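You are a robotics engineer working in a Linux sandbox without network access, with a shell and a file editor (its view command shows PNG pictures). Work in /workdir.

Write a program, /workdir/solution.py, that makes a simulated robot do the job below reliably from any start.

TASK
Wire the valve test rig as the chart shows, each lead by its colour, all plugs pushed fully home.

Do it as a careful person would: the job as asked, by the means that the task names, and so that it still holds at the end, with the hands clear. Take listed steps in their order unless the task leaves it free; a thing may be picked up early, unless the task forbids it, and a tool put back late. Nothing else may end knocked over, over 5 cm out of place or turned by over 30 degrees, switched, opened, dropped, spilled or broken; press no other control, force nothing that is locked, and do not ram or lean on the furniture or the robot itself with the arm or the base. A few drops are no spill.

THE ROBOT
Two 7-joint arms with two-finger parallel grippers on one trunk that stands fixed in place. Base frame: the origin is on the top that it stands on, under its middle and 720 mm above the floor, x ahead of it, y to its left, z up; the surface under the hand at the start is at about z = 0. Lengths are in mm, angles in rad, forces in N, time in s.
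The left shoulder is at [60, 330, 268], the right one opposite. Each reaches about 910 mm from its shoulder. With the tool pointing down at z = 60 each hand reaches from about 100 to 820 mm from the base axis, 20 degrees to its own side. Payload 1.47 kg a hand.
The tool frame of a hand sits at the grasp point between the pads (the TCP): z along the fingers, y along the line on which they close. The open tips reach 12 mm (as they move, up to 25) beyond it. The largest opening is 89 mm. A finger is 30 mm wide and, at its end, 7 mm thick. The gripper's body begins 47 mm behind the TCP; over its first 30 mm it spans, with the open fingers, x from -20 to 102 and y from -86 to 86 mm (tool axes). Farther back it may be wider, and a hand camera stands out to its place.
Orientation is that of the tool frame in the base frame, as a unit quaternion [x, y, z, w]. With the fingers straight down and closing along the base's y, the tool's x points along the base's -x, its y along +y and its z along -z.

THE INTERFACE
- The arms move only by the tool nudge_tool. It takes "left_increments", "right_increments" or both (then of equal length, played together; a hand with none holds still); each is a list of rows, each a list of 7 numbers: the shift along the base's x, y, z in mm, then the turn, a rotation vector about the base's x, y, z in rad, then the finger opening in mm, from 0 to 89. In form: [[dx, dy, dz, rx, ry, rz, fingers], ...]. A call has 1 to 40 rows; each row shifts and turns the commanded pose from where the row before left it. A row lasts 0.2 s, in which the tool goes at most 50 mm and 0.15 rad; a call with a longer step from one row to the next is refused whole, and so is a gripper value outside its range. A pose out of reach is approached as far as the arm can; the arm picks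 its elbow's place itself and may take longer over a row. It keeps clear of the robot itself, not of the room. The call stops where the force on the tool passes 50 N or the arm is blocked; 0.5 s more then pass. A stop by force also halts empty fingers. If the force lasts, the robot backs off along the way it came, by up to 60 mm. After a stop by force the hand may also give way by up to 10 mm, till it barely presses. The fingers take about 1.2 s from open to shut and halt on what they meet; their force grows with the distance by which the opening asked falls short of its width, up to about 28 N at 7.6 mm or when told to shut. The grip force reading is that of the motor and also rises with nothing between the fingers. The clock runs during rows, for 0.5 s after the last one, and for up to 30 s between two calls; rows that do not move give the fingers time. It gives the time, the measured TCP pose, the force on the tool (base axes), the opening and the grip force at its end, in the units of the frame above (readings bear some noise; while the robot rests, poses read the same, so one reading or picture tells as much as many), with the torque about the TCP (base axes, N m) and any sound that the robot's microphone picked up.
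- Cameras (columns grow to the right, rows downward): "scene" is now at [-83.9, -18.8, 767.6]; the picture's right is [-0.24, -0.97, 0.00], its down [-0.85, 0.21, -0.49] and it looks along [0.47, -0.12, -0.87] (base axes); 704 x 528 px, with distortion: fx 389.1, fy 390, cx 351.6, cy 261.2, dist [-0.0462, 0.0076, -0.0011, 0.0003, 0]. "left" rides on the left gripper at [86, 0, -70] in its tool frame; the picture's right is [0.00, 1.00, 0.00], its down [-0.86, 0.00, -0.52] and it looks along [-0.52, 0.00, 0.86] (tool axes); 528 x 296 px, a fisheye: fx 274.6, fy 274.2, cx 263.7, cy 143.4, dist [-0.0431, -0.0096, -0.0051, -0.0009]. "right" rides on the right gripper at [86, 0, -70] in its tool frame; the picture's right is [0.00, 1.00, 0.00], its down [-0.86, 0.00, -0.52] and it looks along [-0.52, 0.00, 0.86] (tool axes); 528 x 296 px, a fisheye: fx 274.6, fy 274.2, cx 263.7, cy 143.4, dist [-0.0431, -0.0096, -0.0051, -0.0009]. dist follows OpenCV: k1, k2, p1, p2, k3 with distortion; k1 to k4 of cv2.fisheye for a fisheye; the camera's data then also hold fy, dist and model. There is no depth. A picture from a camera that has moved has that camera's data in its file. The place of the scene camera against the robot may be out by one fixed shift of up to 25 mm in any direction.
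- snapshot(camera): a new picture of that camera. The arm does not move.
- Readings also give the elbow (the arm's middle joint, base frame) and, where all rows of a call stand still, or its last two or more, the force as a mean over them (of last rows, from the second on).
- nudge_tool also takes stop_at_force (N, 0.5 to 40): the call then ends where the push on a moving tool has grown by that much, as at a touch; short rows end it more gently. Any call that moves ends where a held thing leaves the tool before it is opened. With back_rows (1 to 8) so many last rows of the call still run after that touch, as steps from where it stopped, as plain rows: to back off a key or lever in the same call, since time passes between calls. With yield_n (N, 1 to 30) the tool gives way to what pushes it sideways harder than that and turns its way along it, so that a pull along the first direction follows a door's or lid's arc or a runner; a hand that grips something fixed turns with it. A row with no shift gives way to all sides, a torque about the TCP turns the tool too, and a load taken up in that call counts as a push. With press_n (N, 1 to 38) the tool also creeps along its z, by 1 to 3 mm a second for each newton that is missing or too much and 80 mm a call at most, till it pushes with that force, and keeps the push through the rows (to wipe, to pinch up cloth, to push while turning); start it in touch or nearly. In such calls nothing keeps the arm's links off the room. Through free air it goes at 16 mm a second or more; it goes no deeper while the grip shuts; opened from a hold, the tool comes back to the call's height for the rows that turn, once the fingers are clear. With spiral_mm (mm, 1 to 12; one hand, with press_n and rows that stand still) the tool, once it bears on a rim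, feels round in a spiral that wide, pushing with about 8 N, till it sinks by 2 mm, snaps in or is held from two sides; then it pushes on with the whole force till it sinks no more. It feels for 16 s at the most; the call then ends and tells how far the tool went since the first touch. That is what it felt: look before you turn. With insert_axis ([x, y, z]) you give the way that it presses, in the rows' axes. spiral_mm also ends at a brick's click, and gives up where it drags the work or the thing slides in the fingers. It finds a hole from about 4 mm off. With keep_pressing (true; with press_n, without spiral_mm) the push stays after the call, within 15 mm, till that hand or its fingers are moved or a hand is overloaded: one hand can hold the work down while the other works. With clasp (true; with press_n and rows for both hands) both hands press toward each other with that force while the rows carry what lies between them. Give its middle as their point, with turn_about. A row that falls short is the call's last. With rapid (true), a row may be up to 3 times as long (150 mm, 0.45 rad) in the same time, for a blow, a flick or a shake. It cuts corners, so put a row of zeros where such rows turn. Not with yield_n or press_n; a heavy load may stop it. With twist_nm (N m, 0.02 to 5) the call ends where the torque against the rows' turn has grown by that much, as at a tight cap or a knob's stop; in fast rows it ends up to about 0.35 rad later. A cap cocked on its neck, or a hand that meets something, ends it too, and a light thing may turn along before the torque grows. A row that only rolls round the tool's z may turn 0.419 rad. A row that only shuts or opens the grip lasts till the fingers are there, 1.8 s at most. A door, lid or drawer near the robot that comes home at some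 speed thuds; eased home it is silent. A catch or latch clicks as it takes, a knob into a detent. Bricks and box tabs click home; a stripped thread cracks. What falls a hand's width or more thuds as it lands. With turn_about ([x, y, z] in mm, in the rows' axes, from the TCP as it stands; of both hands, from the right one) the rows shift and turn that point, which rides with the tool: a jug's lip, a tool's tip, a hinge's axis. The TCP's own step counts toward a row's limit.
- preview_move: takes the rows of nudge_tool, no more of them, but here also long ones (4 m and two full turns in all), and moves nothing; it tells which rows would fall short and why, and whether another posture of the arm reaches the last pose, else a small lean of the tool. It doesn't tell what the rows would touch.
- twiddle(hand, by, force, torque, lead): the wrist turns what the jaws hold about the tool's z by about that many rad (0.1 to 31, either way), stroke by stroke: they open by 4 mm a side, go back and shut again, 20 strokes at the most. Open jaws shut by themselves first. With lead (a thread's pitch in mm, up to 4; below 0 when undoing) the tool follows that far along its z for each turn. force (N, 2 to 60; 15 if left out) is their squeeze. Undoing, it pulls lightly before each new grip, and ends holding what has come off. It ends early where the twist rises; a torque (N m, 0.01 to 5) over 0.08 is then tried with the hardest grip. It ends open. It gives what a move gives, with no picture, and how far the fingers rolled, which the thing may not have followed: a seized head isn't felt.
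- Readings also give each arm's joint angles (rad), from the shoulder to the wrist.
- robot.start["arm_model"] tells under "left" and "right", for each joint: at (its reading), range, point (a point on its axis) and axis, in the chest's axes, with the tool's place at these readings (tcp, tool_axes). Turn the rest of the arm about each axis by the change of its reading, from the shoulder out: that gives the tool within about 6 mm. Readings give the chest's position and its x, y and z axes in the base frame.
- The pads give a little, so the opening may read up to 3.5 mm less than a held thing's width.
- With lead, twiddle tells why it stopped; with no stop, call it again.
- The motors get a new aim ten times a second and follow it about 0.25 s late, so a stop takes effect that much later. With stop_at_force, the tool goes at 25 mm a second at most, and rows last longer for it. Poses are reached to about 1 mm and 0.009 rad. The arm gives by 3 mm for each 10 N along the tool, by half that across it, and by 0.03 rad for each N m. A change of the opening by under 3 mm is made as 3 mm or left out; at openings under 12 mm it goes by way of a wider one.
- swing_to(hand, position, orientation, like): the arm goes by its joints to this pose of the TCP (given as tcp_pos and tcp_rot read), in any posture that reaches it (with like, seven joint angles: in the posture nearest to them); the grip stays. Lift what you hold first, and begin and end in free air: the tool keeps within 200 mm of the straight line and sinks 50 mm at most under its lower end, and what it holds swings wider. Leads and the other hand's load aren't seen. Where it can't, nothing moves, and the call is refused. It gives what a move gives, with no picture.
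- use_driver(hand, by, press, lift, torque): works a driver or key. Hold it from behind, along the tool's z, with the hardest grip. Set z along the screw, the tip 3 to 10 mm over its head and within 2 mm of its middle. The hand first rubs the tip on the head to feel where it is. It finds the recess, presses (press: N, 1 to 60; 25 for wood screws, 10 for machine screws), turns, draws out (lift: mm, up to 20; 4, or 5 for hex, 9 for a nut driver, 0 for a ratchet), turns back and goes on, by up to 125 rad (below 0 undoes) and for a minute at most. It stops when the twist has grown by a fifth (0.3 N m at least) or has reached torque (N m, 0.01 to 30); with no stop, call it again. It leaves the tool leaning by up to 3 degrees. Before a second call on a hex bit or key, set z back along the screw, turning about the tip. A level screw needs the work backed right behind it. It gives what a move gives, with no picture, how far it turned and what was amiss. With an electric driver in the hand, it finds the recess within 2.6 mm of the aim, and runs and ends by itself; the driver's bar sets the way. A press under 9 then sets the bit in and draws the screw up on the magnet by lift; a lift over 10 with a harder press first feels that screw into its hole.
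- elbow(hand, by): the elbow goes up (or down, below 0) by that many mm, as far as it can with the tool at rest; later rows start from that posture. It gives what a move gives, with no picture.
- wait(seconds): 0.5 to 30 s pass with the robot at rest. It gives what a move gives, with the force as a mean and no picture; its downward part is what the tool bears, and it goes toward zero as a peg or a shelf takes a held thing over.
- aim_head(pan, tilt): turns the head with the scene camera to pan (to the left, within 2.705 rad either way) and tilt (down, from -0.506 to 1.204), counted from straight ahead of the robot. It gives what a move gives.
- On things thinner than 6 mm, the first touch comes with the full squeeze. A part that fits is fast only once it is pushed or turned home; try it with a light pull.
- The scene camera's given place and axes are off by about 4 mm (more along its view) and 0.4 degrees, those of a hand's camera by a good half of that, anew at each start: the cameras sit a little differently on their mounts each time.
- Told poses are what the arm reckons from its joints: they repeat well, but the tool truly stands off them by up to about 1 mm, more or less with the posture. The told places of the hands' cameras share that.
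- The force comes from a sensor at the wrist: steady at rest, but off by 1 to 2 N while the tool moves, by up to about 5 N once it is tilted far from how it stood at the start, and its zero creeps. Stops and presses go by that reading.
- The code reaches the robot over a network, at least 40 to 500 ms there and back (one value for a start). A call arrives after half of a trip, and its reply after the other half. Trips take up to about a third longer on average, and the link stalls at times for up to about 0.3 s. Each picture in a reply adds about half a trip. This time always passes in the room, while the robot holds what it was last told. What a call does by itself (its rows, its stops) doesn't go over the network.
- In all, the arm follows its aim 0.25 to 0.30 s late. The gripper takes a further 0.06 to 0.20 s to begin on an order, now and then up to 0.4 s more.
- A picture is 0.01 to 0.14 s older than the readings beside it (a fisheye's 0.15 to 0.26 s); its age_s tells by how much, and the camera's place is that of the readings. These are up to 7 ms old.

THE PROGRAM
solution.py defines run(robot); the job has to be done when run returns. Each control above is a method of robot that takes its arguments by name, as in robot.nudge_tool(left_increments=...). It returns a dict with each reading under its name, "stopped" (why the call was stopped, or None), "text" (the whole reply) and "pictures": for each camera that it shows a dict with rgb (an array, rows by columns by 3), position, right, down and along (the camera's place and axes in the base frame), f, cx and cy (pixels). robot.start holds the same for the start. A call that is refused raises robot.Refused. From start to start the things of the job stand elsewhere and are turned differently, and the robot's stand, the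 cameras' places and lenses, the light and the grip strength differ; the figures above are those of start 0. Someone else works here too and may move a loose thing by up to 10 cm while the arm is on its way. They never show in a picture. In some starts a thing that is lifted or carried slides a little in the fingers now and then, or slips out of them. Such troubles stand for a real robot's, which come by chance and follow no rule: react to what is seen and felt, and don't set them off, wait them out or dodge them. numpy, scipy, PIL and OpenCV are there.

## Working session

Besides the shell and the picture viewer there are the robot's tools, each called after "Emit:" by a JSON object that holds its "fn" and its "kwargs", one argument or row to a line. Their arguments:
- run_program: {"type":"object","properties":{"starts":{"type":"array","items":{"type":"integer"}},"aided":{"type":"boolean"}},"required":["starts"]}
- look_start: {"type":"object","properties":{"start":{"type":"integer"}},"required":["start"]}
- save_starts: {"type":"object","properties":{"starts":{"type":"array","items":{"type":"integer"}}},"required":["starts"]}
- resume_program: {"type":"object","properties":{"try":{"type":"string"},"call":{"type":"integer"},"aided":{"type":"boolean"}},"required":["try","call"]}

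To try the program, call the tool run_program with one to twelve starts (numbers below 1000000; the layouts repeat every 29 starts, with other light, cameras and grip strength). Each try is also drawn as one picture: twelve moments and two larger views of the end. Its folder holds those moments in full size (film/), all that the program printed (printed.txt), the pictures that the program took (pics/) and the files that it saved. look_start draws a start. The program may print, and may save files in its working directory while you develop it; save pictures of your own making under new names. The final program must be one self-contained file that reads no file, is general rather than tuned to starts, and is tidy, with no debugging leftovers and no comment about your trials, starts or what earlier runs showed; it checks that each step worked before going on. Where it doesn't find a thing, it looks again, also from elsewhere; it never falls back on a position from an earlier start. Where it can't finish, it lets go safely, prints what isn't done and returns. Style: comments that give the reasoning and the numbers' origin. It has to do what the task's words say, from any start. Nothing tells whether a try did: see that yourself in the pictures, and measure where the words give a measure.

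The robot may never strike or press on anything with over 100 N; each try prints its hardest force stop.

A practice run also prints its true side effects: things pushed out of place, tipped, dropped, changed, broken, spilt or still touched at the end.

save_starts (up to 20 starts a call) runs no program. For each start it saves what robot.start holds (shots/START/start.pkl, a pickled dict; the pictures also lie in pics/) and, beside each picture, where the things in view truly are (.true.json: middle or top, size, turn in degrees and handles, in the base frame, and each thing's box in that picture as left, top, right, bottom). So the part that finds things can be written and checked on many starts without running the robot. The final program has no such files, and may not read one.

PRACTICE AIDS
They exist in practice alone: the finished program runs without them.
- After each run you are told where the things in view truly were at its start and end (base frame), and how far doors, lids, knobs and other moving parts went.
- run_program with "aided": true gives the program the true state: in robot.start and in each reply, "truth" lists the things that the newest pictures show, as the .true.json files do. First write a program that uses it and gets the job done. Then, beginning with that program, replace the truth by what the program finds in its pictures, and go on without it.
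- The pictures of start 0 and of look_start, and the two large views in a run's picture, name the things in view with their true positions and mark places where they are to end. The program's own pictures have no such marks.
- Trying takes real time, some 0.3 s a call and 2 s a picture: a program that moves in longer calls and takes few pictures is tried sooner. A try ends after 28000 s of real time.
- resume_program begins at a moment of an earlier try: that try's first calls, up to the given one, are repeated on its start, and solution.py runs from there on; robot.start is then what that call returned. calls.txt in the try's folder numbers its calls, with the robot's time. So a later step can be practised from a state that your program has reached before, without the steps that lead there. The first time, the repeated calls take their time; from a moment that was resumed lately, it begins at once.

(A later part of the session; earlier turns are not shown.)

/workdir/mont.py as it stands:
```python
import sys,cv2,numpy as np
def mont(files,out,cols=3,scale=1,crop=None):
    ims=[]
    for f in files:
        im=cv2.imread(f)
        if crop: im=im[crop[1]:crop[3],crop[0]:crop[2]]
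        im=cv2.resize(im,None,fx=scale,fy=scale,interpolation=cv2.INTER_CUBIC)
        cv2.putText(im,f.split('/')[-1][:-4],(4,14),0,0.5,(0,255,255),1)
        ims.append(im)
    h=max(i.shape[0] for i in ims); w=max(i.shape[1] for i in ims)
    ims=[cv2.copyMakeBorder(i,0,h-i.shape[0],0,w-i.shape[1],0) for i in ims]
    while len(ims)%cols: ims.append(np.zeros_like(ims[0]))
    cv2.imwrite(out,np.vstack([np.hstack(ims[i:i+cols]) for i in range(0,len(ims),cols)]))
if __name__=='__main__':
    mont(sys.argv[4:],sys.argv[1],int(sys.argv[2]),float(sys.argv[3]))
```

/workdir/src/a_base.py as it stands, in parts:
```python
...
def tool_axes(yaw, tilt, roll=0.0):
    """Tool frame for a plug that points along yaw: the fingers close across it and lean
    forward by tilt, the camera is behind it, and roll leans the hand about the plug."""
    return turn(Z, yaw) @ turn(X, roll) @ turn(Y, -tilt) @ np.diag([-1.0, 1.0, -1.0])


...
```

View /workdir/v/m1.png

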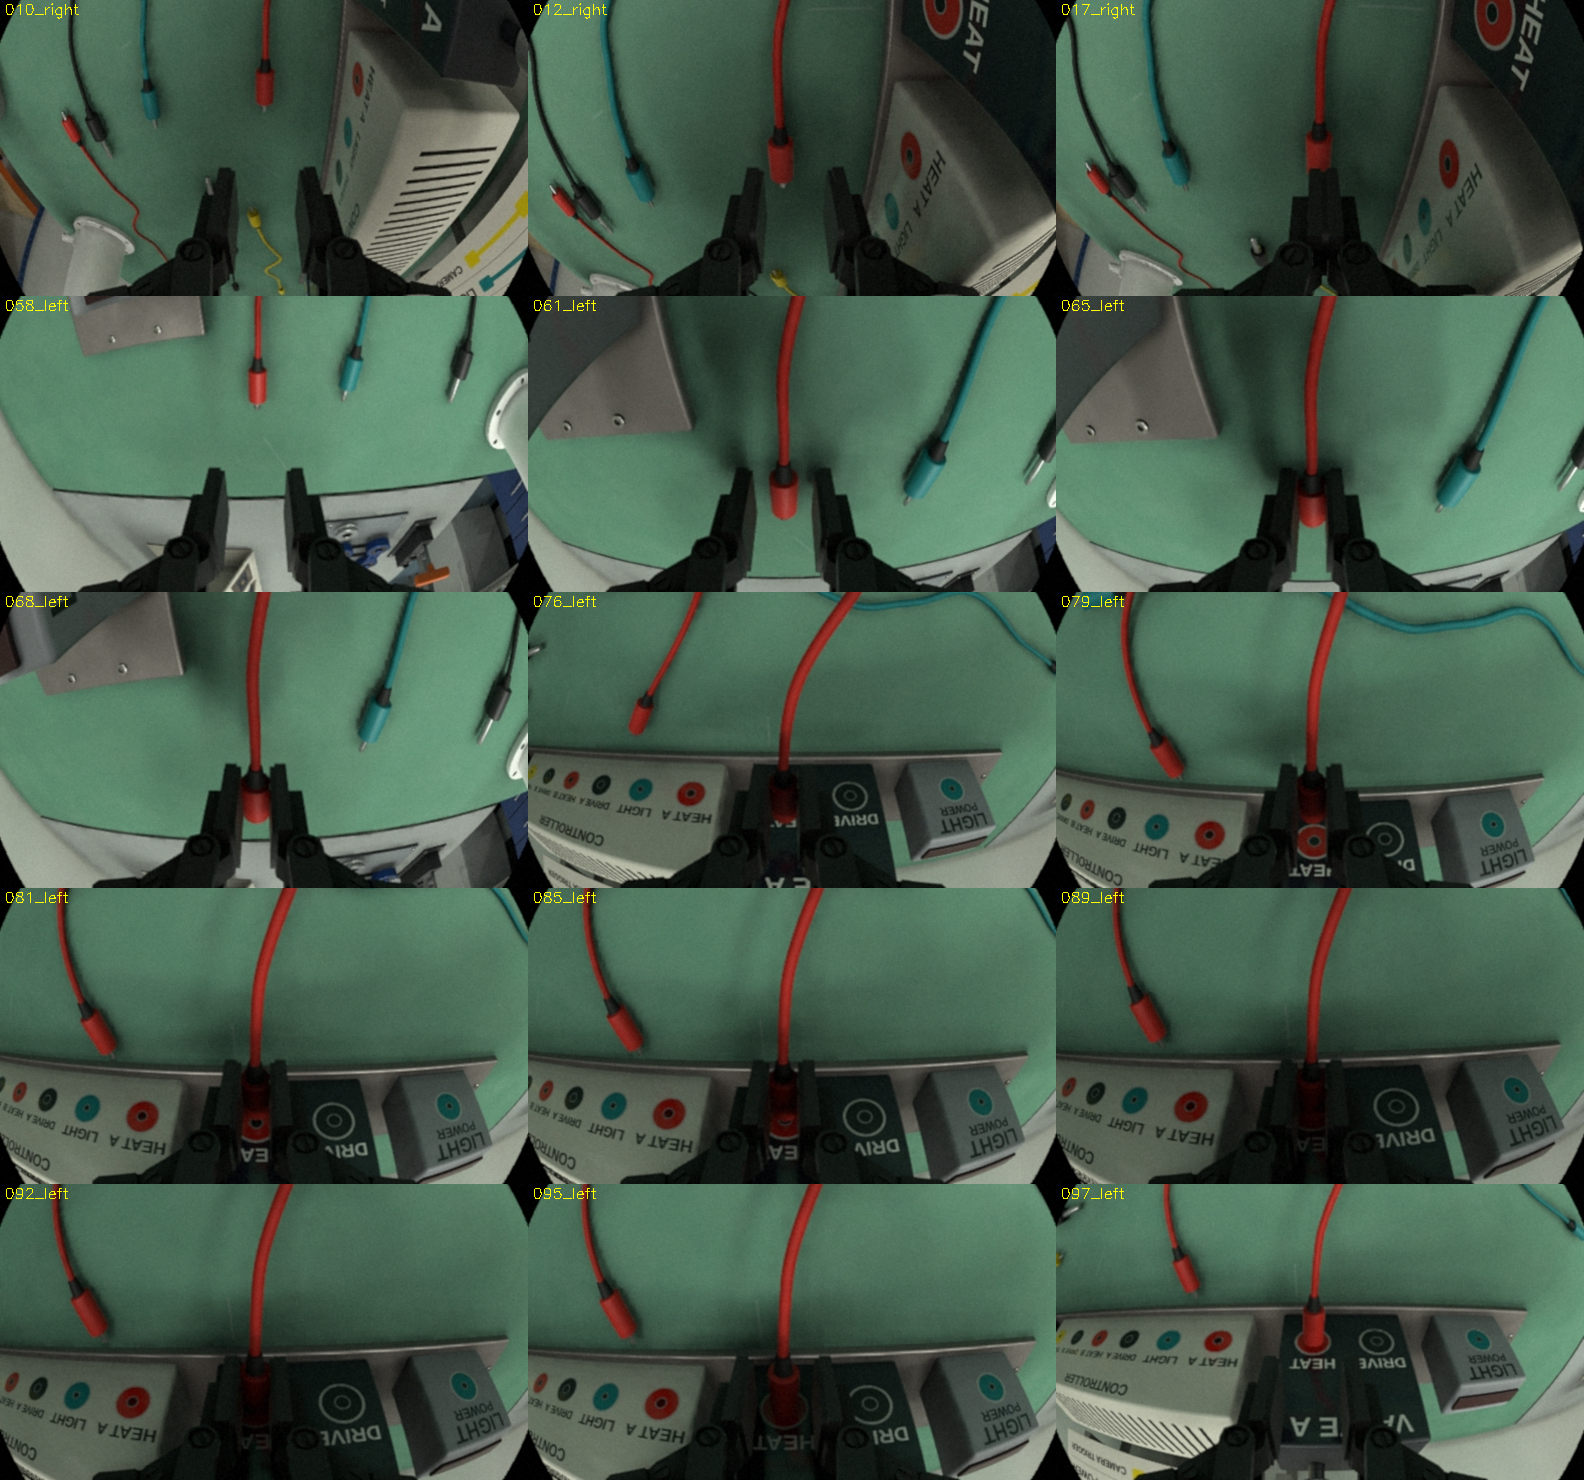

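View /workdir/runs/007_start0/film.png

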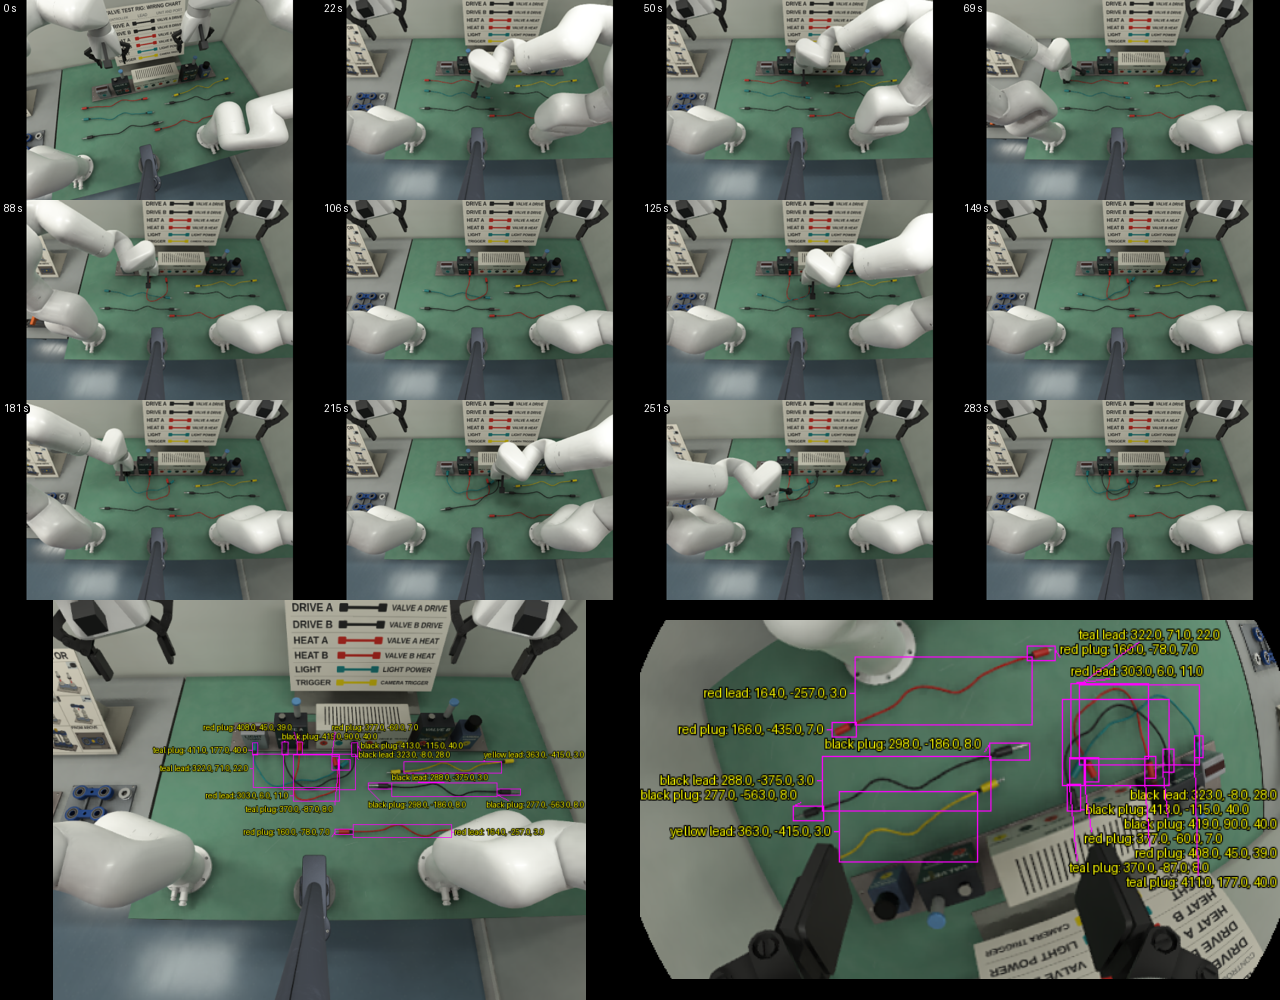

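```bash
cd /workdir && P=runs/007_start0/pics && python3 mont.py v/m1.png 3 1 $P/107_right.png $P/110_right.png $P/114_right.png $P/117_right.png $P/125_right.png $P/128_right.png $P/130_right.png $P/133_right.png $P/137_right.png  $P/161_left.png $P/176_left.png $P/190_left.png; sed -n '61,200p' runs/007_start0/log.txt | grep -v '^swing\|^truth\|^still' | sed -E 's/\[[ 0-9.-]+\] +(\{|stopped)/ \1/; s/.stops so far.: .[^}]*//' | cut -c1-200
```

```text
===== right teal LIGHT [268.25 -58.02   7.  ] -97.1250163489018 (0, 0)
cost 0.37146790443256295 gap 99.30171139656916 5.423255141316588
move right 113.6 [270.  -48.3  33.3] F [0.4, -0.3, 0.5] op 28.1 0.0  {}
touch right 115.1 [270.3 -48.3  31.8] F [0.1, -0.8, 1.5] op 28.1 0.0  stopped in row 3 (right hand): the force on the tool changed by as much as was asked; the commanded pose now lies on the row's lin
move right 116.0 [270.3 -48.1  32.1] F [-0.2, -0.1, 1.4] op 28.1 0.1  {}
grip right 117.4 [270.  -47.7  32.9] F [1.8, 1.3, 2.3] op 13.2 28.5  {}
move right 118.7 [268.4 -49.5  71.8] F [0.5, -0.4, -0.4] op 13.2 28.2  {}
move right 127.8 [361.1 -70.7  59.1] F [0.0, -0.4, 0.2] op 13.2 28.3  {}
move right 129.3 [380.7 -71.3  58.8] F [0.4, -0.1, 0.0] op 13.2 27.8  {}
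seat [400.7  -70.8   58.97] tip at panel 386.69521290964485
feel right 131.8 [384.6 -71.1  58. ] F [-0.7, 0.2, 0.3] op 13.2 28.1  stopped in row 8 (right hand): the force on the tool changed by as much as was asked; the commanded pose now lies on the row's lin
wait right 132.9 [384.8 -71.3  59. ] F [0.1, -0.1, 0.2] op 13.2 27.9  {}
spiral right 135.7 [390.2 -74.   58. ] F [0.3, 0.0, 0.3] op 0.0 22.0  stopped in row 3 (right hand): the held thing left the tool; the commanded pose is now the measured one {'the right tool went sinc
wait right 136.9 [390.1 -73.8  58. ] F [0.2, -0.2, 0.4] op 0.0 22.4  {}
press right 139.7 [404.1 -73.1  57.8] F [-35.3, -5.6, 18.7] op 0.0 22.1  {}
wait right 140.9 [404.1 -73.1  57.8] F [-35.2, -5.6, 18.6] op 0.0 22.5  {}
open right 142.9 [403.8 -73.   57.6] F [-0.3, 0.5, 0.1] op 28.1 0.1  {}
move right 144.4 [403.  -73.  114.2] F [-5.0, 0.6, -3.1] op 28.1 0.4  {}
move right 145.9 [355.4 -73.  187.5] F [0.2, -0.2, 0.4] op 88.8 0.0  {}
===== left teal LIGHT POWER [289.66 214.03   7.  ] 80.13419305691563 (2, 0)
cost 0.24578984661940384 gap 85.17779282474812 5.423255141316588
move left 155.2 [287.6 204.8  33.1] F [-0.2, 0.1, 0.3] op 28.4 0.0  {}
touch left 157.0 [288.1 203.6  27.6] F [-0.3, -0.2, 0.9] op 28.4 0.1  stopped in row 5 (left hand): the force on the tool changed by as much as was asked; the commanded pose now lies on the row's line
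move left 157.9 [288.1 203.6  27.6] F [-0.1, -0.4, 0.7] op 28.4 0.2  {}
grip left 159.3 [288.1 203.5  27.9] F [0.3, -0.1, 0.8] op 13.9 27.7  {}
move left 160.6 [287.8 204.7  72.4] F [0.0, 0.2, 0.0] op 13.9 27.8  {}
move left 169.3 [361.  178.6  58.6] F [-0.2, 0.3, -0.2] op 13.9 27.5  {}
move left 170.8 [380.8 178.8  58.9] F [-0.3, 0.2, -0.1] op 13.9 28.4  {}
seat [400.7  178.7   58.97] tip at panel 386.69521290964485
feel left 173.0 [383.6 179.   58.3] F [-0.8, 0.1, -0.1] op 13.9 27.7  stopped in row 7 (left hand): the force on the tool changed by as much as was asked; the commanded pose now lies on the row's line
wait left 174.2 [383.9 178.8  59.4] F [-0.5, 0.1, -0.1] op 13.9 27.9  {}
spiral left 181.3 [404.4 176.9  63.4] F [-0.5, 0.0, 0.2] op 13.9 28.2  stopped in row 3 (left hand): it sank and bears again, or is held from two sides; the commanded pose is now the measured one {'th
wait left 182.4 [404.4 176.9  63.4] F [-0.1, 0.2, -0.1] op 13.9 28.1  {}
press left 185.3 [407.  176.8  62.4] F [-36.0, 0.5, 16.2] op 13.9 27.9  {}
wait left 186.4 [407.  176.8  62.4] F [-35.9, 0.5, 16.2] op 13.9 27.7  {}
open left 188.3 [406.9 176.8  62.5] F [0.0, 0.4, 0.0] op 27.7 0.0  {}
move left 189.8 [409.4 176.9 123.4] F [0.0, 0.2, 0.4] op 27.7 0.1  {}
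move left 191.8 [358.5 177.  193. ] F [0.0, 0.4, -0.1] op 88.8 0.0  {}
===== right black DRIVE A [197.31 -79.     8.  ] -91.78991060824607 (0, 0)
cost 0.429046164525129 gap 89.16014523671639 5.423255141316531
move right 201.5 [198.5 -68.7  32.7] F [0.8, -0.1, 0.3] op 27.7 0.1  {}
touch right 203.3 [197.2 -69.6  27.7] F [0.4, -0.2, 1.3] op 27.7 0.0  stopped in row 5 (right hand): the force on the tool changed by as much as was asked; the commanded pose now lies on the row's lin
move right 204.2 [197.2 -69.7  27.7] F [0.7, -0.6, 0.3] op 27.7 0.0  {}
grip right 205.8 [197.4 -69.6  27.9] F [0.9, -0.5, 0.8] op 15.8 27.9  {}
move right 207.1 [198.2 -69.2  72.8] F [0.9, 0.0, 0.5] op 15.8 28.0  {}
move right 216.3 [ 344.6 -115.3   57.4] F [0.6, -0.3, 0.4] op 15.8 28.0  {}
move right 217.7 [ 365.7 -115.9   58.4] F [0.2, -0.4, -0.1] op 15.8 27.8  {}
seat [ 400.7  -115.8    57.97] tip at panel 370.6952129096449
feel right 220.6 [ 371.2 -115.9   58. ] F [0.2, -0.2, 0.3] op 15.8 28.0  stopped in row 10 (right hand): the force on the tool changed by as much as was asked; the commanded pose now lies on the row's
wait right 221.7 [ 371.2 -115.8   58. ] F [0.2, -0.4, 0.1] op 15.8 27.6  {}
spiral right 225.3 [ 391.1 -115.8   59.8] F [-0.1, 0.5, -0.6] op 15.8 27.7  stopped in row 3 (right hand): it sank and bears again, or is held from two sides; the commanded pose is now the measured on
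wait right 226.4 [ 391.1 -115.8   59.9] F [0.8, 0.4, -0.8] op 15.8 28.2  {}
press right 229.3 [ 399.2 -115.6   57.9] F [-32.7, 0.0, 10.6] op 15.8 28.3  {}
wait right 230.4 [ 399.2 -115.5   57.9] F [-32.5, 0.0, 10.3] op 15.8 28.4  {}
open right 232.7 [ 399.3 -115.5   58. ] F [0.2, -0.4, 0.3] op 27.7 0.1  {}
move right 234.2 [ 400.1 -116.7  120.2] F [0.1, -0.2, 1.0] op 27.7 0.0  {}
move right 235.6 [ 350.  -116.4  190.1] F [0.5, 0.1, 0.1] op 88.8 0.0  {}
===== left black VALVE A DRIVE [205.16 150.51   8.  ] 108.43494882292201 (0, 2)
cost 0.3027490841248139 gap 110.8425424493779 5.423255141316588
move left 245.5 [207.9 141.3  33.6] F [-0.2, 0.8, 0.2] op 27.7 0.0  {}
touch left 247.5 [208.2 141.1  27.7] F [0.2, 0.3, 0.9] op 27.7 0.1  stopped in row 6 (left hand): the force on the tool changed by as much as was asked; the commanded pose now lies on the row's line, 
move left 248.4 [208.1 141.2  27.7] F [-0.2, 0.5, 0.7] op 27.7 0.3  {}
grip left 249.9 [209.1 141.2  27.9] F [0.2, 0.2, 0.5] op 15.5 28.1  {}
move left 251.1 [207.9 141.2  73.4] F [0.2, 0.1, 0.3] op 15.5 27.8  {}
move left 260.2 [345.   88.6  60.4] F [0.0, 0.6, 0.1] op 15.8 28.2  {}
move left 261.6 [366.2  89.9  59.6] F [-0.2, 0.6, 0.1] op 15.8 27.6  {}
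seat [400.7   89.2   59.97] tip at panel 370.69521290964485
feel left 264.5 [374.4  89.3  59.7] F [-0.7, 2.5, 0.1] op 15.8 28.0  {}
wait left 265.6 [374.4  89.3  59.7] F [-0.5, 2.9, -0.1] op 15.8 27.8  {}
spiral left 269.9 [400.2  90.1  60.4] F [-1.8, 1.4, -0.8] op 15.8 28.4  stopped in row 3 (left hand): it sank and bears again, or is held from two sides; the commanded pose is now the measured one {'t
wait left 271.1 [400.2  90.1  60.4] F [-1.1, 1.3, -0.7] op 15.8 27.7  {}
press left 273.9 [404.7  89.8  58.9] F [-35.5, 3.1, 13.4] op 15.8 27.4  {}
wait left 275.1 [404.7  89.8  58.9] F [-35.4, 3.2, 13.5] op 15.8 28.0  {}
open left 276.7 [404.5  89.7  59. ] F [-1.1, -0.1, 0.4] op 27.7 0.1  {}
move left 278.2 [402.8  91.1 115.3] F [-8.3, -0.6, -5.0] op 27.7 0.1  {}
move left 279.7 [357.7  90.6 190.6] F [0.1, 0.3, 0.2] op 88.4 0.1  {}
```

View /workdir/v/m1.png

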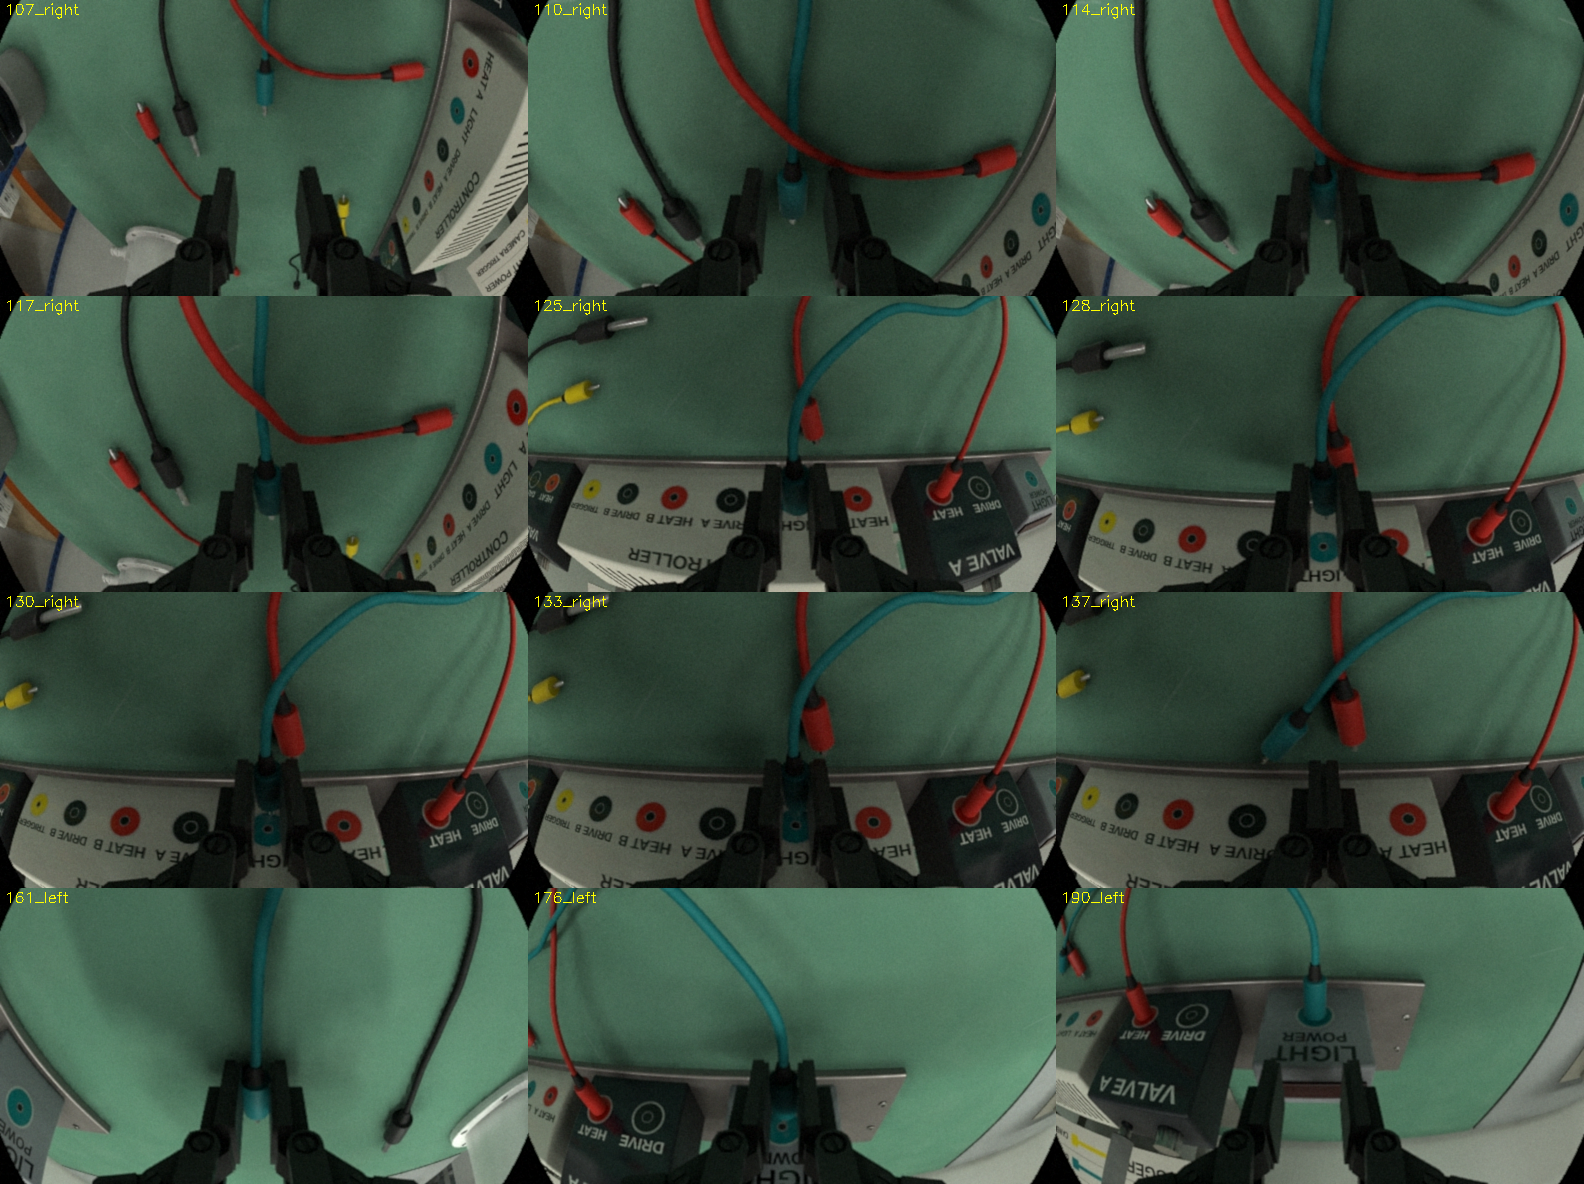

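```bash
cd /workdir && grep -n "" runs/007_start0/calls.txt | sed -n '76,86p;212,226p' | cut -c1-150; grep -n "snap" runs/007_start0/log.txt | cut -c1-60,130-420
cat > src/x_exp2.py <<'EOF'

np.set_printoptions(precision=2,suppress=True,linewidth=200)
LOG=open('log.txt','w')
def log(*a): print(*a,file=LOG,flush=True)
def run(robot):
    h=HAND
    def rep(tag,r):
        R=Rotation.from_quat(r[h+'_tcp_rot']).as_matrix()
        w=Rotation.from_matrix(R@tool_axes(0,np.radians(12)).T).as_rotvec()*1000
        log(tag,np.array(r[h+'_tcp_pos']),'F',r[h+'_force'],'M',r[h+'_moment'],'w',w.round(0),r[h+'_opening'],r.get('heard',''),(r['stopped'] or '')[28:80])
        return r
    def step(d,op=0,hold=2,n=1,**kw):
        return rep(str(d),robot.nudge_tool(**{h+'_increments':[[float(v)/n for v in d]+[0,0,0,op]]*n+[[0]*6+[op]]*hold},**kw))
    r=step((0,0,0))
    p=np.array(r[h+'_tcp_pos'])
    r=step(np.round((0,AIM[0]-p[1],AIM[1]-p[2]),1).tolist())
    for k in range(N):
        r=step((1.5,0,0))
        if abs(r[h+'_force'][0])>30: break
    robot.snapshot(camera=h)
    log([ (t['name'],t['centre']) for t in robot.snapshot(camera=h).get('truth',[]) if 'plug' in t['name'] and t['centre'][2]>20])
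HAND='left'; AIM=(45.1,61.3); N=26
EOF
cat src/a_base.py src/b_cam.py src/c_rig.py src/x_exp2.py > solution.py
```

```text
76:76 95.2 s wait
77:77 95.3 s snapshot
78:78 97.7 s nudge_tool
79:79 98.8 s wait
80:80 99.0 s snapshot
81:81 100.3 s nudge_tool
82:82 100.5 s snapshot
83:83 101.8 s nudge_tool
84:84 101.9 s snapshot
85:85 103.8 s nudge_tool
86:86 103.9 s snapshot
212:212 235.8 s snapshot
213:213 238.1 s swing_to
214:214 238.3 s snapshot
215:215 238.5 s snapshot
216:216 238.7 s snapshot
217:217 240.7 s nudge_tool
218:218 243.9 s swing_to
219:219 244.0 s snapshot
220:220 245.5 s nudge_tool
221:221 245.7 s snapshot
222:222 247.5 s nudge_tool
223:223 248.4 s nudge_tool
224:224 249.9 s nudge_tool
225:225 250.0 s snapshot
226:226 251.1 s nudge_tool
53:spiral left 94.0 [400.9  44.9  60.2] F [-4.2, 2.8, 2.7] ow 3 (left hand): the force on the tool passed its limit at 54 N (the readings are from after the stop); the commanded pose is now the measured one {'the left tool went since the first touch': [9.4, 0.4, 1.0], 'heard': 'snap', 'stops so far': '2, the hardest at 103 N', 'stopped in row 3 (lef
111:spiral left 181.3 [404.4 176.9  63.4] F [-0.5, 0.0, 0.2]row 3 (left hand): it sank and bears again, or is held from two sides; the commanded pose is now the measured one {'the left tool went since the first touch': [20.1, -2.1, 5.5], 'heard': 'snap', 'stops so far': '3, the hardest at 103 N', 'stopped in row 3 (left hand)': 'it sank and bears ag
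169:spiral left 269.9 [400.2  90.1  60.4] F [-1.8, 1.4, -0.8 row 3 (left hand): it sank and bears again, or is held from two sides; the commanded pose is now the measured one {'the left tool went since the first touch': [19.6, 1.0, 0.9], 'heard': 'snap', 'stops so far': '3, the hardest at 103 N', 'stopped in row 3 (left hand)': 'it sank and bears ag
```

```bash
cd /workdir && grep -E " (84\.|85\.|86\.|217\.|218\.|170\.|171\.)" runs/007_start0/calls.txt
```

```text
70 84.5 s nudge_tool
71 84.6 s snapshot
72 86.9 s nudge_tool
154 170.8 s nudge_tool
155 170.9 s snapshot
196 217.7 s nudge_tool
197 217.9 s snapshot
```

Emit:
{"fn": "resume_program", "kwargs": {
  "try": "007_start0",
  "call": 70,
  "aided": true
}}

```text
start 0: the program ran to its end; ended at 110 s after 22 calls; force stops 1, the hardest at 103 N; side effects: rig heat a lead b is still touched; picture: runs/008_start0/film.png
truly, at the start (base frame, mm): black lead middle [288.0, -375.0, 3.0]; black plug middle [298.0, -186.0, 8.0], turned 7.0 degrees; black plug middle [277.0, -563.0, 8.0], turned 39.0 degrees; black lead middle [202.0, 99.0, 3.0]; black plug middle [197.0, -89.0, 8.0], turned 163.0 degrees; black plug middle [203.0, 288.0, 8.0], turned 171.0 degrees; red lead middle [375.0, 128.0, 3.0]; red plug middle [364.0, -50.0, 7.0], turned 171.0 degrees; red plug middle [384.0, 306.0, 7.0], turned 162.0 degrees; red lead middle [164.0, -257.0, 3.0]; red plug middle [160.0, -78.0, 7.0], turned 56.0 degrees; red plug middle [166.0, -435.0, 7.0], turned 41.0 degrees; teal lead middle [291.0, 119.0, 3.0]; teal plug middle [268.0, -60.0, 7.0], turned 11.0 degrees; teal plug middle [313.0, 298.0, 7.0], turned 167.0 degrees; yellow lead middle [363.0, -415.0, 3.0]
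truly, at the end (base frame, mm): black lead middle [288.0, -375.0, 3.0]; black plug middle [298.0, -186.0, 8.0], turned 7.0 degrees; black plug middle [277.0, -563.0, 8.0], turned 39.0 degrees; black lead middle [202.0, 99.0, 3.0]; black plug middle [197.0, -89.0, 8.0], turned 162.0 degrees; black plug middle [203.0, 288.0, 8.0], turned 169.0 degrees; red lead middle [301.0, 10.0, 13.0]; red plug middle [383.0, -53.0, 7.0], turned -82.0 degrees; red plug middle [405.0, 45.0, 38.0], turned -10.0 degrees; red lead middle [164.0, -257.0, 3.0]; red plug middle [160.0, -78.0, 7.0], turned 56.0 degrees; red plug middle [166.0, -435.0, 7.0], turned 41.0 degrees; teal lead middle [291.0, 119.0, 3.0]; teal plug middle [268.0, -60.0, 7.0], turned 101.0 degrees; teal plug middle [313.0, 298.0, 7.0], turned 166.0 degrees; yellow lead middle [363.0, -415.0, 3.0]
```

```bash
cd /workdir && cat runs/008_start0/log.txt; ls runs/008_start0/pics | tail -4
```

```text
(0, 0, 0) [385.   44.6  59.2] F [-0.2, 0.0, -0.3] M [0.0, -0.04, 0.01] w [-0. -1.  2.] 13.9  
[0.0, 0.5, 2.1] [384.9  44.9  61. ] F [-0.4, -0.1, -0.3] M [0.02, -0.06, 0.01] w [-0. -1.  2.] 13.9  
(1.5, 0, 0) [386.   45.1  61. ] F [-0.3, 0.1, -0.3] M [-0.01, -0.05, 0.0] w [-0. -1.  2.] 13.9  
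(1.5, 0, 0) [388.2  44.8  60.8] F [-0.3, 0.0, -0.3] M [0.0, -0.05, 0.0] w [-0. -1.  2.] 13.9  
(1.5, 0, 0) [389.1  44.6  60.8] F [-1.0, -0.9, -0.3] M [-0.04, -0.02, -0.03] w [ 0. -1.  0.] 13.9  
(1.5, 0, 0) [390.4  44.5  61. ] F [-3.3, -0.4, 0.6] M [0.01, -0.04, 0.0] w [2. 1. 0.] 13.9  
(1.5, 0, 0) [390.7  44.5  61.1] F [-4.4, -0.4, -0.2] M [0.01, 0.02, 0.0] w [2. 3. 0.] 13.9  
(1.5, 0, 0) [391.6  44.3  60.8] F [-5.8, 0.5, 1.8] M [-0.01, -0.03, 0.01] w [2. 1. 0.] 13.9  
(1.5, 0, 0) [392.   44.4  61. ] F [-7.8, -0.8, 1.4] M [-0.02, 0.06, -0.03] w [ 2.  5. -4.] 13.9  
(1.5, 0, 0) [392.6  44.4  60.8] F [-10.2, 1.4, 3.9] M [0.01, 0.02, 0.04] w [ 4.  5. -2.] 13.9  
(1.5, 0, 0) [393.   44.5  60.9] F [-12.0, 0.2, 3.1] M [-0.01, 0.06, 0.0] w [ 2.  9. -4.] 13.9  
(1.5, 0, 0) [393.4  44.6  60.7] F [-13.7, 1.5, 3.5] M [0.03, 0.1, 0.05] w [ 4. 11. -4.] 13.9  
(1.5, 0, 0) [393.9  44.6  60.2] F [-15.8, 2.1, 4.3] M [0.03, 0.12, 0.07] w [ 6. 11. -1.] 13.9  
(1.5, 0, 0) [394.7  44.3  59.6] F [-17.6, 2.4, 5.4] M [0.05, 0.15, 0.08] w [ 6. 11. -3.] 13.9  
(1.5, 0, 0) [395.   44.5  59.5] F [-20.0, 2.9, 5.6] M [0.04, 0.2, 0.1] w [ 9. 15. -9.] 13.9  
(1.5, 0, 0) [395.1  44.5  59.4] F [-21.6, 3.0, 6.2] M [0.05, 0.23, 0.09] w [  9.  17. -11.] 13.9  
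(1.5, 0, 0) [395.2  44.6  59. ] F [-25.2, 3.3, 7.7] M [0.07, 0.25, 0.14] w [ 11.  21. -11.] 13.9  
(1.5, 0, 0) [395.6  44.6  58.7] F [-26.8, 3.9, 8.9] M [0.06, 0.3, 0.12] w [ 11.  23. -11.] 13.9  
(1.5, 0, 0) [395.7  44.6  58.7] F [-28.7, 3.7, 8.4] M [0.08, 0.33, 0.12] w [ 11.  25. -13.] 13.9  
(1.5, 0, 0) [396.3  44.7  58.5] F [-30.2, 4.1, 9.4] M [0.09, 0.39, 0.14] w [ 11.  27. -13.] 13.9  
[('red plug', [405.0, 45.0, 38.0])]
109_left.json
109_left.png
110_left.json
110_left.png
```

```bash
cd /workdir && cat > zoom.py <<'EOF'
import sys,cv2,numpy as np
# zoom.py out x0 y0 x1 y1 scale cols files...
out=sys.argv[1]; x0,y0,x1,y1,s,cols=map(int,sys.argv[2:8]); ims=[]
for f in sys.argv[8:]:
    im=cv2.imread(f)[y0:y1,x0:x1].astype(np.float32)
    im=(255*np.clip(im/np.percentile(im,99.5),0,1)**0.7).astype(np.uint8)
    im=cv2.resize(im,None,fx=s,fy=s,interpolation=cv2.INTER_CUBIC)
    cv2.putText(im,f.split('/')[-3][:3]+'/'+f.split('/')[-1][:3],(4,14),0,0.5,(0,255,255),1); ims.append(im)
while len(ims)%cols: ims.append(np.zeros_like(ims[0]))
cv2.imwrite(out,np.vstack([np.hstack(ims[i:i+cols]) for i in range(0,len(ims),cols)]))
EOF
P=runs/007_start0/pics; python3 zoom.py v/z.png 225 160 295 280 4 5 $P/079_left.png $P/081_left.png $P/085_left.png runs/008_start0/pics/109_left.png $P/089_left.png  $P/174_left.png $P/176_left.png $P/179_left.png $P/183_left.png $P/186_left.png
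```

```text
(no output)
```

View /workdir/v/z.png

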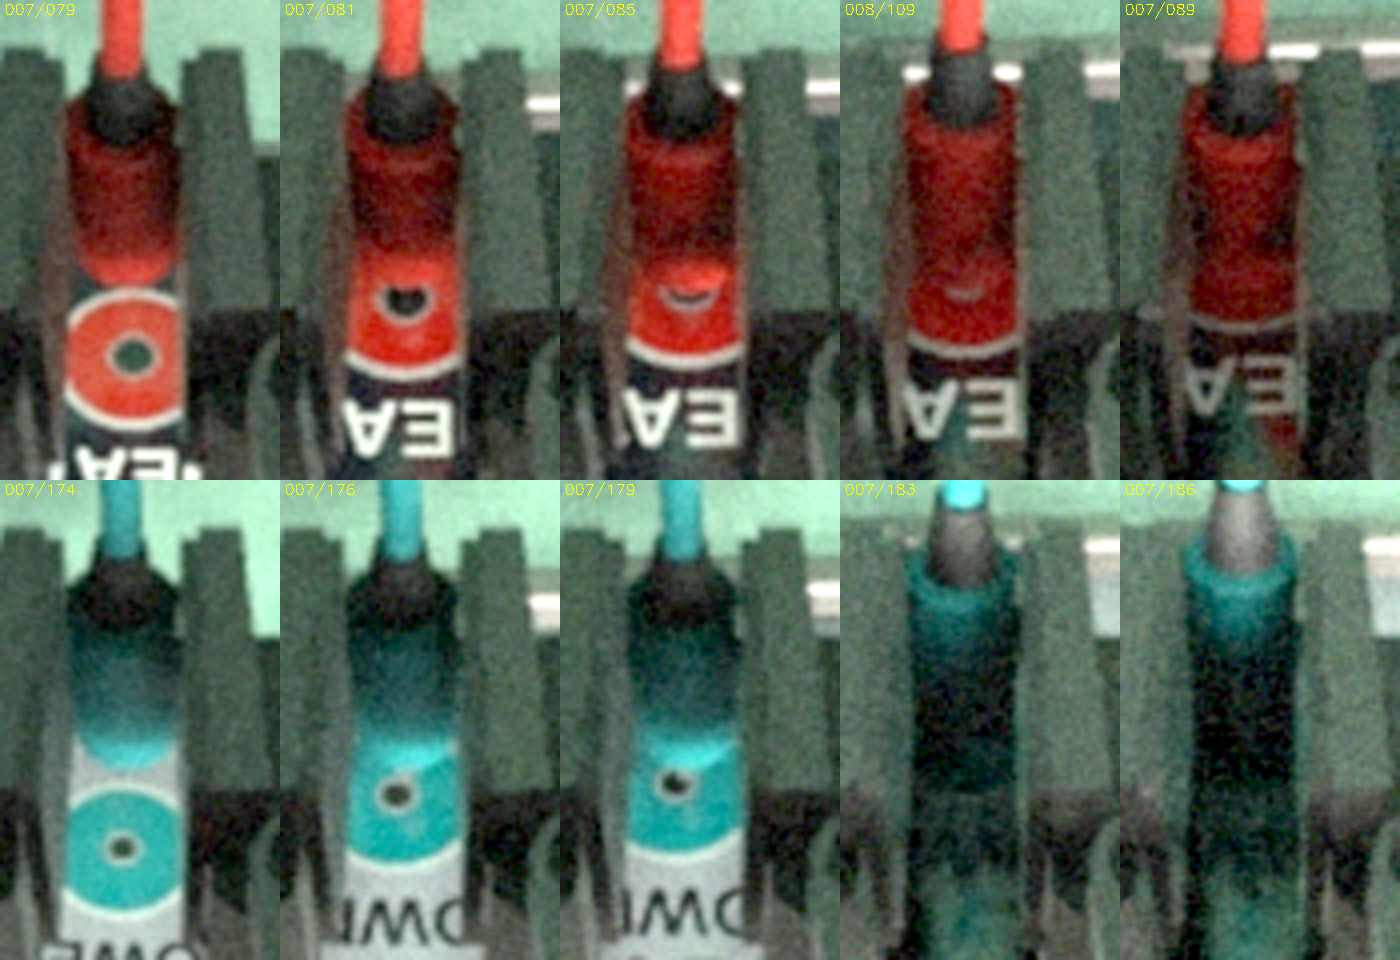

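```bash
cd /workdir && cat > src/x_exp2.py <<'EOF'

np.set_printoptions(precision=2,suppress=True,linewidth=200)
LOG=open('log.txt','w')
def log(*a): print(*a,file=LOG,flush=True)
def run(robot):
    h=HAND
    def rep(tag,r):
        R=Rotation.from_quat(r[h+'_tcp_rot']).as_matrix()
        w=Rotation.from_matrix(R@tool_axes(0,np.radians(12)).T).as_rotvec()*1000
        log(tag,np.array(r[h+'_tcp_pos']),'F',r[h+'_force'],'M',r[h+'_moment'],'w',w.round(0),r[h+'_opening'],r.get('heard',''),(r['stopped'] or '')[28:70],r.get('the %s tool went since the first touch'%h,''))
        return r
    def step(d,op=0,hold=2,n=1,**kw):
        return rep(str(np.round(d,1)),robot.nudge_tool(**{h+'_increments':[[float(v)/n for v in d]+[0,0,0,op]]*n+[[0]*6+[op]]*hold},**kw))
    def truth(): log([ (t['name'],t['centre']) for t in robot.snapshot(camera=h).get('truth',[]) if 'plug' in t['name'] and t['centre'][2]>25])
    r=step((0,0,0))
    p=np.array(r[h+'_tcp_pos'])
    r=step(np.round((0,AIM[0]-p[1],AIM[1]-p[2]),1).tolist()); truth()
    r=step((10,0,0),n=20,hold=0,stop_at_force=2); truth()
    r=step((0,0,0),n=3,hold=0,press_n=8,spiral_mm=4,insert_axis=[1,0,0]); truth()
    r=step((0,0,0))
    for k in range(N):
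        F=np.array(r[h+'_force'])
        r=step((1.5,.3*F[1],.3*F[2]))
        if abs(r[h+'_force'][0])>36 or r.get('heard'): break
    truth()
    for k in range(3): r=step((1.5,0,0))
    truth()
HAND='left'; AIM=(45.1,61.3); N=26
EOF
cat src/a_base.py src/b_cam.py src/c_rig.py src/x_exp2.py > solution.py
```

```text
(no output)
```

Emit:
{"fn": "resume_program", "kwargs": {
  "try": "007_start0",
  "call": 70,
  "aided": true
}}

```text
start 0: the program ran to its end; ended at 122 s after 20 calls; force stops 0; side effects: rig heat a lead b is still touched; picture: runs/009_start0/film.png
truly, at the start (base frame, mm): black lead middle [288.0, -375.0, 3.0]; black plug middle [298.0, -186.0, 8.0], turned 7.0 degrees; black plug middle [277.0, -563.0, 8.0], turned 39.0 degrees; black lead middle [202.0, 99.0, 3.0]; black plug middle [197.0, -89.0, 8.0], turned 163.0 degrees; black plug middle [203.0, 288.0, 8.0], turned 171.0 degrees; red lead middle [375.0, 128.0, 3.0]; red plug middle [364.0, -50.0, 7.0], turned 171.0 degrees; red plug middle [384.0, 306.0, 7.0], turned 162.0 degrees; red lead middle [164.0, -257.0, 3.0]; red plug middle [160.0, -78.0, 7.0], turned 56.0 degrees; red plug middle [166.0, -435.0, 7.0], turned 41.0 degrees; teal lead middle [291.0, 119.0, 3.0]; teal plug middle [268.0, -60.0, 7.0], turned 11.0 degrees; teal plug middle [313.0, 298.0, 7.0], turned 167.0 degrees; yellow lead middle [363.0, -415.0, 3.0]
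truly, at the end (base frame, mm): black lead middle [288.0, -375.0, 3.0]; black plug middle [298.0, -186.0, 8.0], turned 7.0 degrees; black plug middle [277.0, -563.0, 8.0], turned 39.0 degrees; black lead middle [202.0, 99.0, 3.0]; black plug middle [197.0, -89.0, 8.0], turned 162.0 degrees; black plug middle [203.0, 288.0, 8.0], turned 169.0 degrees; red lead middle [303.0, 10.0, 16.0]; red plug middle [383.0, -53.0, 7.0], turned -83.0 degrees; red plug middle [409.0, 44.0, 40.0], turned -78.0 degrees; red lead middle [164.0, -257.0, 3.0]; red plug middle [160.0, -78.0, 7.0], turned 56.0 degrees; red plug middle [166.0, -435.0, 7.0], turned 41.0 degrees; teal lead middle [291.0, 119.0, 3.0]; teal plug middle [268.0, -60.0, 7.0], turned 79.0 degrees; teal plug middle [313.0, 298.0, 7.0], turned 166.0 degrees; yellow lead middle [363.0, -415.0, 3.0]
```

```bash
cd /workdir && cat runs/009_start0/log.txt
```

```text
[0 0 0] [385.   44.6  59.2] F [-0.2, 0.0, -0.3] M [0.0, -0.04, 0.01] w [-0. -1.  2.] 13.9   
[0.  0.5 2.1] [384.9  44.9  61. ] F [-0.4, -0.1, -0.3] M [0.02, -0.06, 0.01] w [-0. -1.  2.] 13.9   
[('red plug', [395.0, 45.0, 40.0])]
[10  0  0] [389.1  44.7  60.9] F [-0.2, -0.5, -0.1] M [-0.01, -0.07, -0.02] w [ 0. -1.  0.] 13.9  ): the force on the tool changed by as muc 
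[('red plug', [399.0, 45.0, 40.0])]
[0 0 0] [396.6  44.4  58.9] F [-6.5, 0.2, -1.9] M [-0.02, 0.14, 0.0] w [-31.  25.  23.] 13.9   [4.7, -0.1, -1.9]
[('red plug', [404.0, 44.0, 39.0])]
[0 0 0] [396.6  44.4  58.9] F [-6.6, 0.1, -2.0] M [-0.01, 0.12, 0.0] w [-31.  25.  23.] 13.9   
[ 1.5  0.  -0.6] [396.6  44.4  58.9] F [-8.7, 0.5, -1.0] M [-0.01, 0.11, 0.01] w [-31.  27.  23.] 13.9   
[ 1.5  0.2 -0.3] [396.6  44.3  58.9] F [-13.7, 2.0, 3.1] M [0.03, 0.09, 0.06] w [-29.  27.  23.] 13.9   
[1.5 0.6 0.9] [396.7  44.5  59. ] F [-14.3, 0.4, 1.5] M [-0.02, 0.15, 0.01] w [-30.  31.  19.] 13.9   
[1.5 0.1 0.4] [396.8  44.5  59. ] F [-18.2, 0.9, 3.2] M [0.0, 0.18, 0.02] w [-28.  33.  17.] 13.9   
[1.5 0.3 1. ] [397.1  44.5  59.1] F [-19.0, 0.7, 1.9] M [-0.02, 0.24, 0.02] w [-26.  37.  17.] 13.9   
[1.5 0.2 0.6] [397.2  44.6  59.4] F [-19.9, 0.5, 0.6] M [-0.01, 0.28, 0.01] w [-26.  39.  15.] 13.9   
[1.5 0.2 0.2] [400.4  44.8  59.5] F [-16.9, -0.1, -0.7] M [-0.03, 0.29, -0.01] w [-28.  37.  17.] 13.9 snap  
[('red plug', [408.0, 44.0, 40.0])]
[1.5 0.  0. ] [401.1  44.7  59.4] F [-18.5, 0.4, 0.3] M [-0.01, 0.32, -0.02] w [-26.  39.  15.] 13.9   
[1.5 0.  0. ] [401.1  44.7  59.5] F [-21.7, 1.3, 2.1] M [-0.01, 0.34, -0.01] w [-24.  41.  16.] 13.9   
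[1.5 0.  0. ] [401.2  44.7  59.5] F [-23.6, 1.9, 3.1] M [-0.01, 0.37, -0.01] w [-24.  43.  14.] 13.9   
[('red plug', [409.0, 44.0, 40.0])]
```

```bash
cd /workdir && python3 - <<'EOF'
s=open('src/x_exp2.py').read()
s=s[:s.index("    r=step((10,0,0),n=20")]+'''    r=step((10,0,0),n=20,hold=0,stop_at_force=2); truth()
    for k in range(N):
        F=np.array(r[h+'_force'])
        r=step((2,.3*F[1],.3*F[2]))
        if abs(r[h+'_force'][0])>36 or r.get('heard'): break
    truth()
    for k in range(14):
        F=np.array(r[h+'_force'])
        r=step((2,.3*F[1],.3*F[2]))
        if abs(r[h+'_force'][0])>42: break
    truth()
HAND='right'; AIM=(-115.6,60.2); N=30
'''
open('src/x_exp2.py','w').write(s)
EOF
cat src/a_base.py src/b_cam.py src/c_rig.py src/x_exp2.py > solution.py
```

```text
(no output)
```

Emit:
{"fn": "resume_program", "kwargs": {
  "try": "007_start0",
  "call": 196,
  "aided": true
}}

```text
start 0: the program ran to its end; ended at 261 s after 35 calls; force stops 2, the hardest at 68 N; side effects: rig drive b lead a is still touched; picture: runs/010_start0/film.png
truly, at the start (base frame, mm): black lead middle [288.0, -375.0, 3.0]; black plug middle [298.0, -186.0, 8.0], turned 7.0 degrees; black plug middle [277.0, -563.0, 8.0], turned 39.0 degrees; black lead middle [202.0, 99.0, 3.0]; black plug middle [197.0, -89.0, 8.0], turned 163.0 degrees; black plug middle [203.0, 288.0, 8.0], turned 171.0 degrees; red lead middle [375.0, 128.0, 3.0]; red plug middle [364.0, -50.0, 7.0], turned 171.0 degrees; red plug middle [384.0, 306.0, 7.0], turned 162.0 degrees; red lead middle [164.0, -257.0, 3.0]; red plug middle [160.0, -78.0, 7.0], turned 56.0 degrees; red plug middle [166.0, -435.0, 7.0], turned 41.0 degrees; teal lead middle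 [291.0, 119.0, 3.0]; teal plug middle [268.0, -60.0, 7.0], turned 11.0 degrees; teal plug middle [313.0, 298.0, 7.0], turned 167.0 degrees; yellow lead middle [363.0, -415.0, 3.0]
truly, at the end (base frame, mm): black lead middle [288.0, -375.0, 3.0]; black plug middle [298.0, -186.0, 8.0], turned 7.0 degrees; black plug middle [277.0, -563.0, 8.0], turned 39.0 degrees; black lead middle [283.0, -11.0, 16.0]; black plug middle [419.0, -116.0, 40.0], turned -87.0 degrees; black plug middle [203.0, 158.0, 8.0], turned 21.0 degrees; red lead middle [303.0, 6.0, 12.0]; red plug middle [377.0, -60.0, 7.0], turned -78.0 degrees; red plug middle [408.0, 45.0, 39.0], turned -7.0 degrees; red lead middle [164.0, -257.0, 3.0]; red plug middle [160.0, -78.0, 7.0], turned 56.0 degrees; teal lead middle [322.0, 71.0, 22.0]; teal plug middle [370.0, -87.0, 8.0], turned -102.0 degrees; teal plug middle [411.0, 177.0, 40.0], turned 88.0 degrees; yellow lead middle [363.0, -415.0, 3.0]; yellow plug middle [343.0, -235.0, 7.0], turned 16.0 degrees
```

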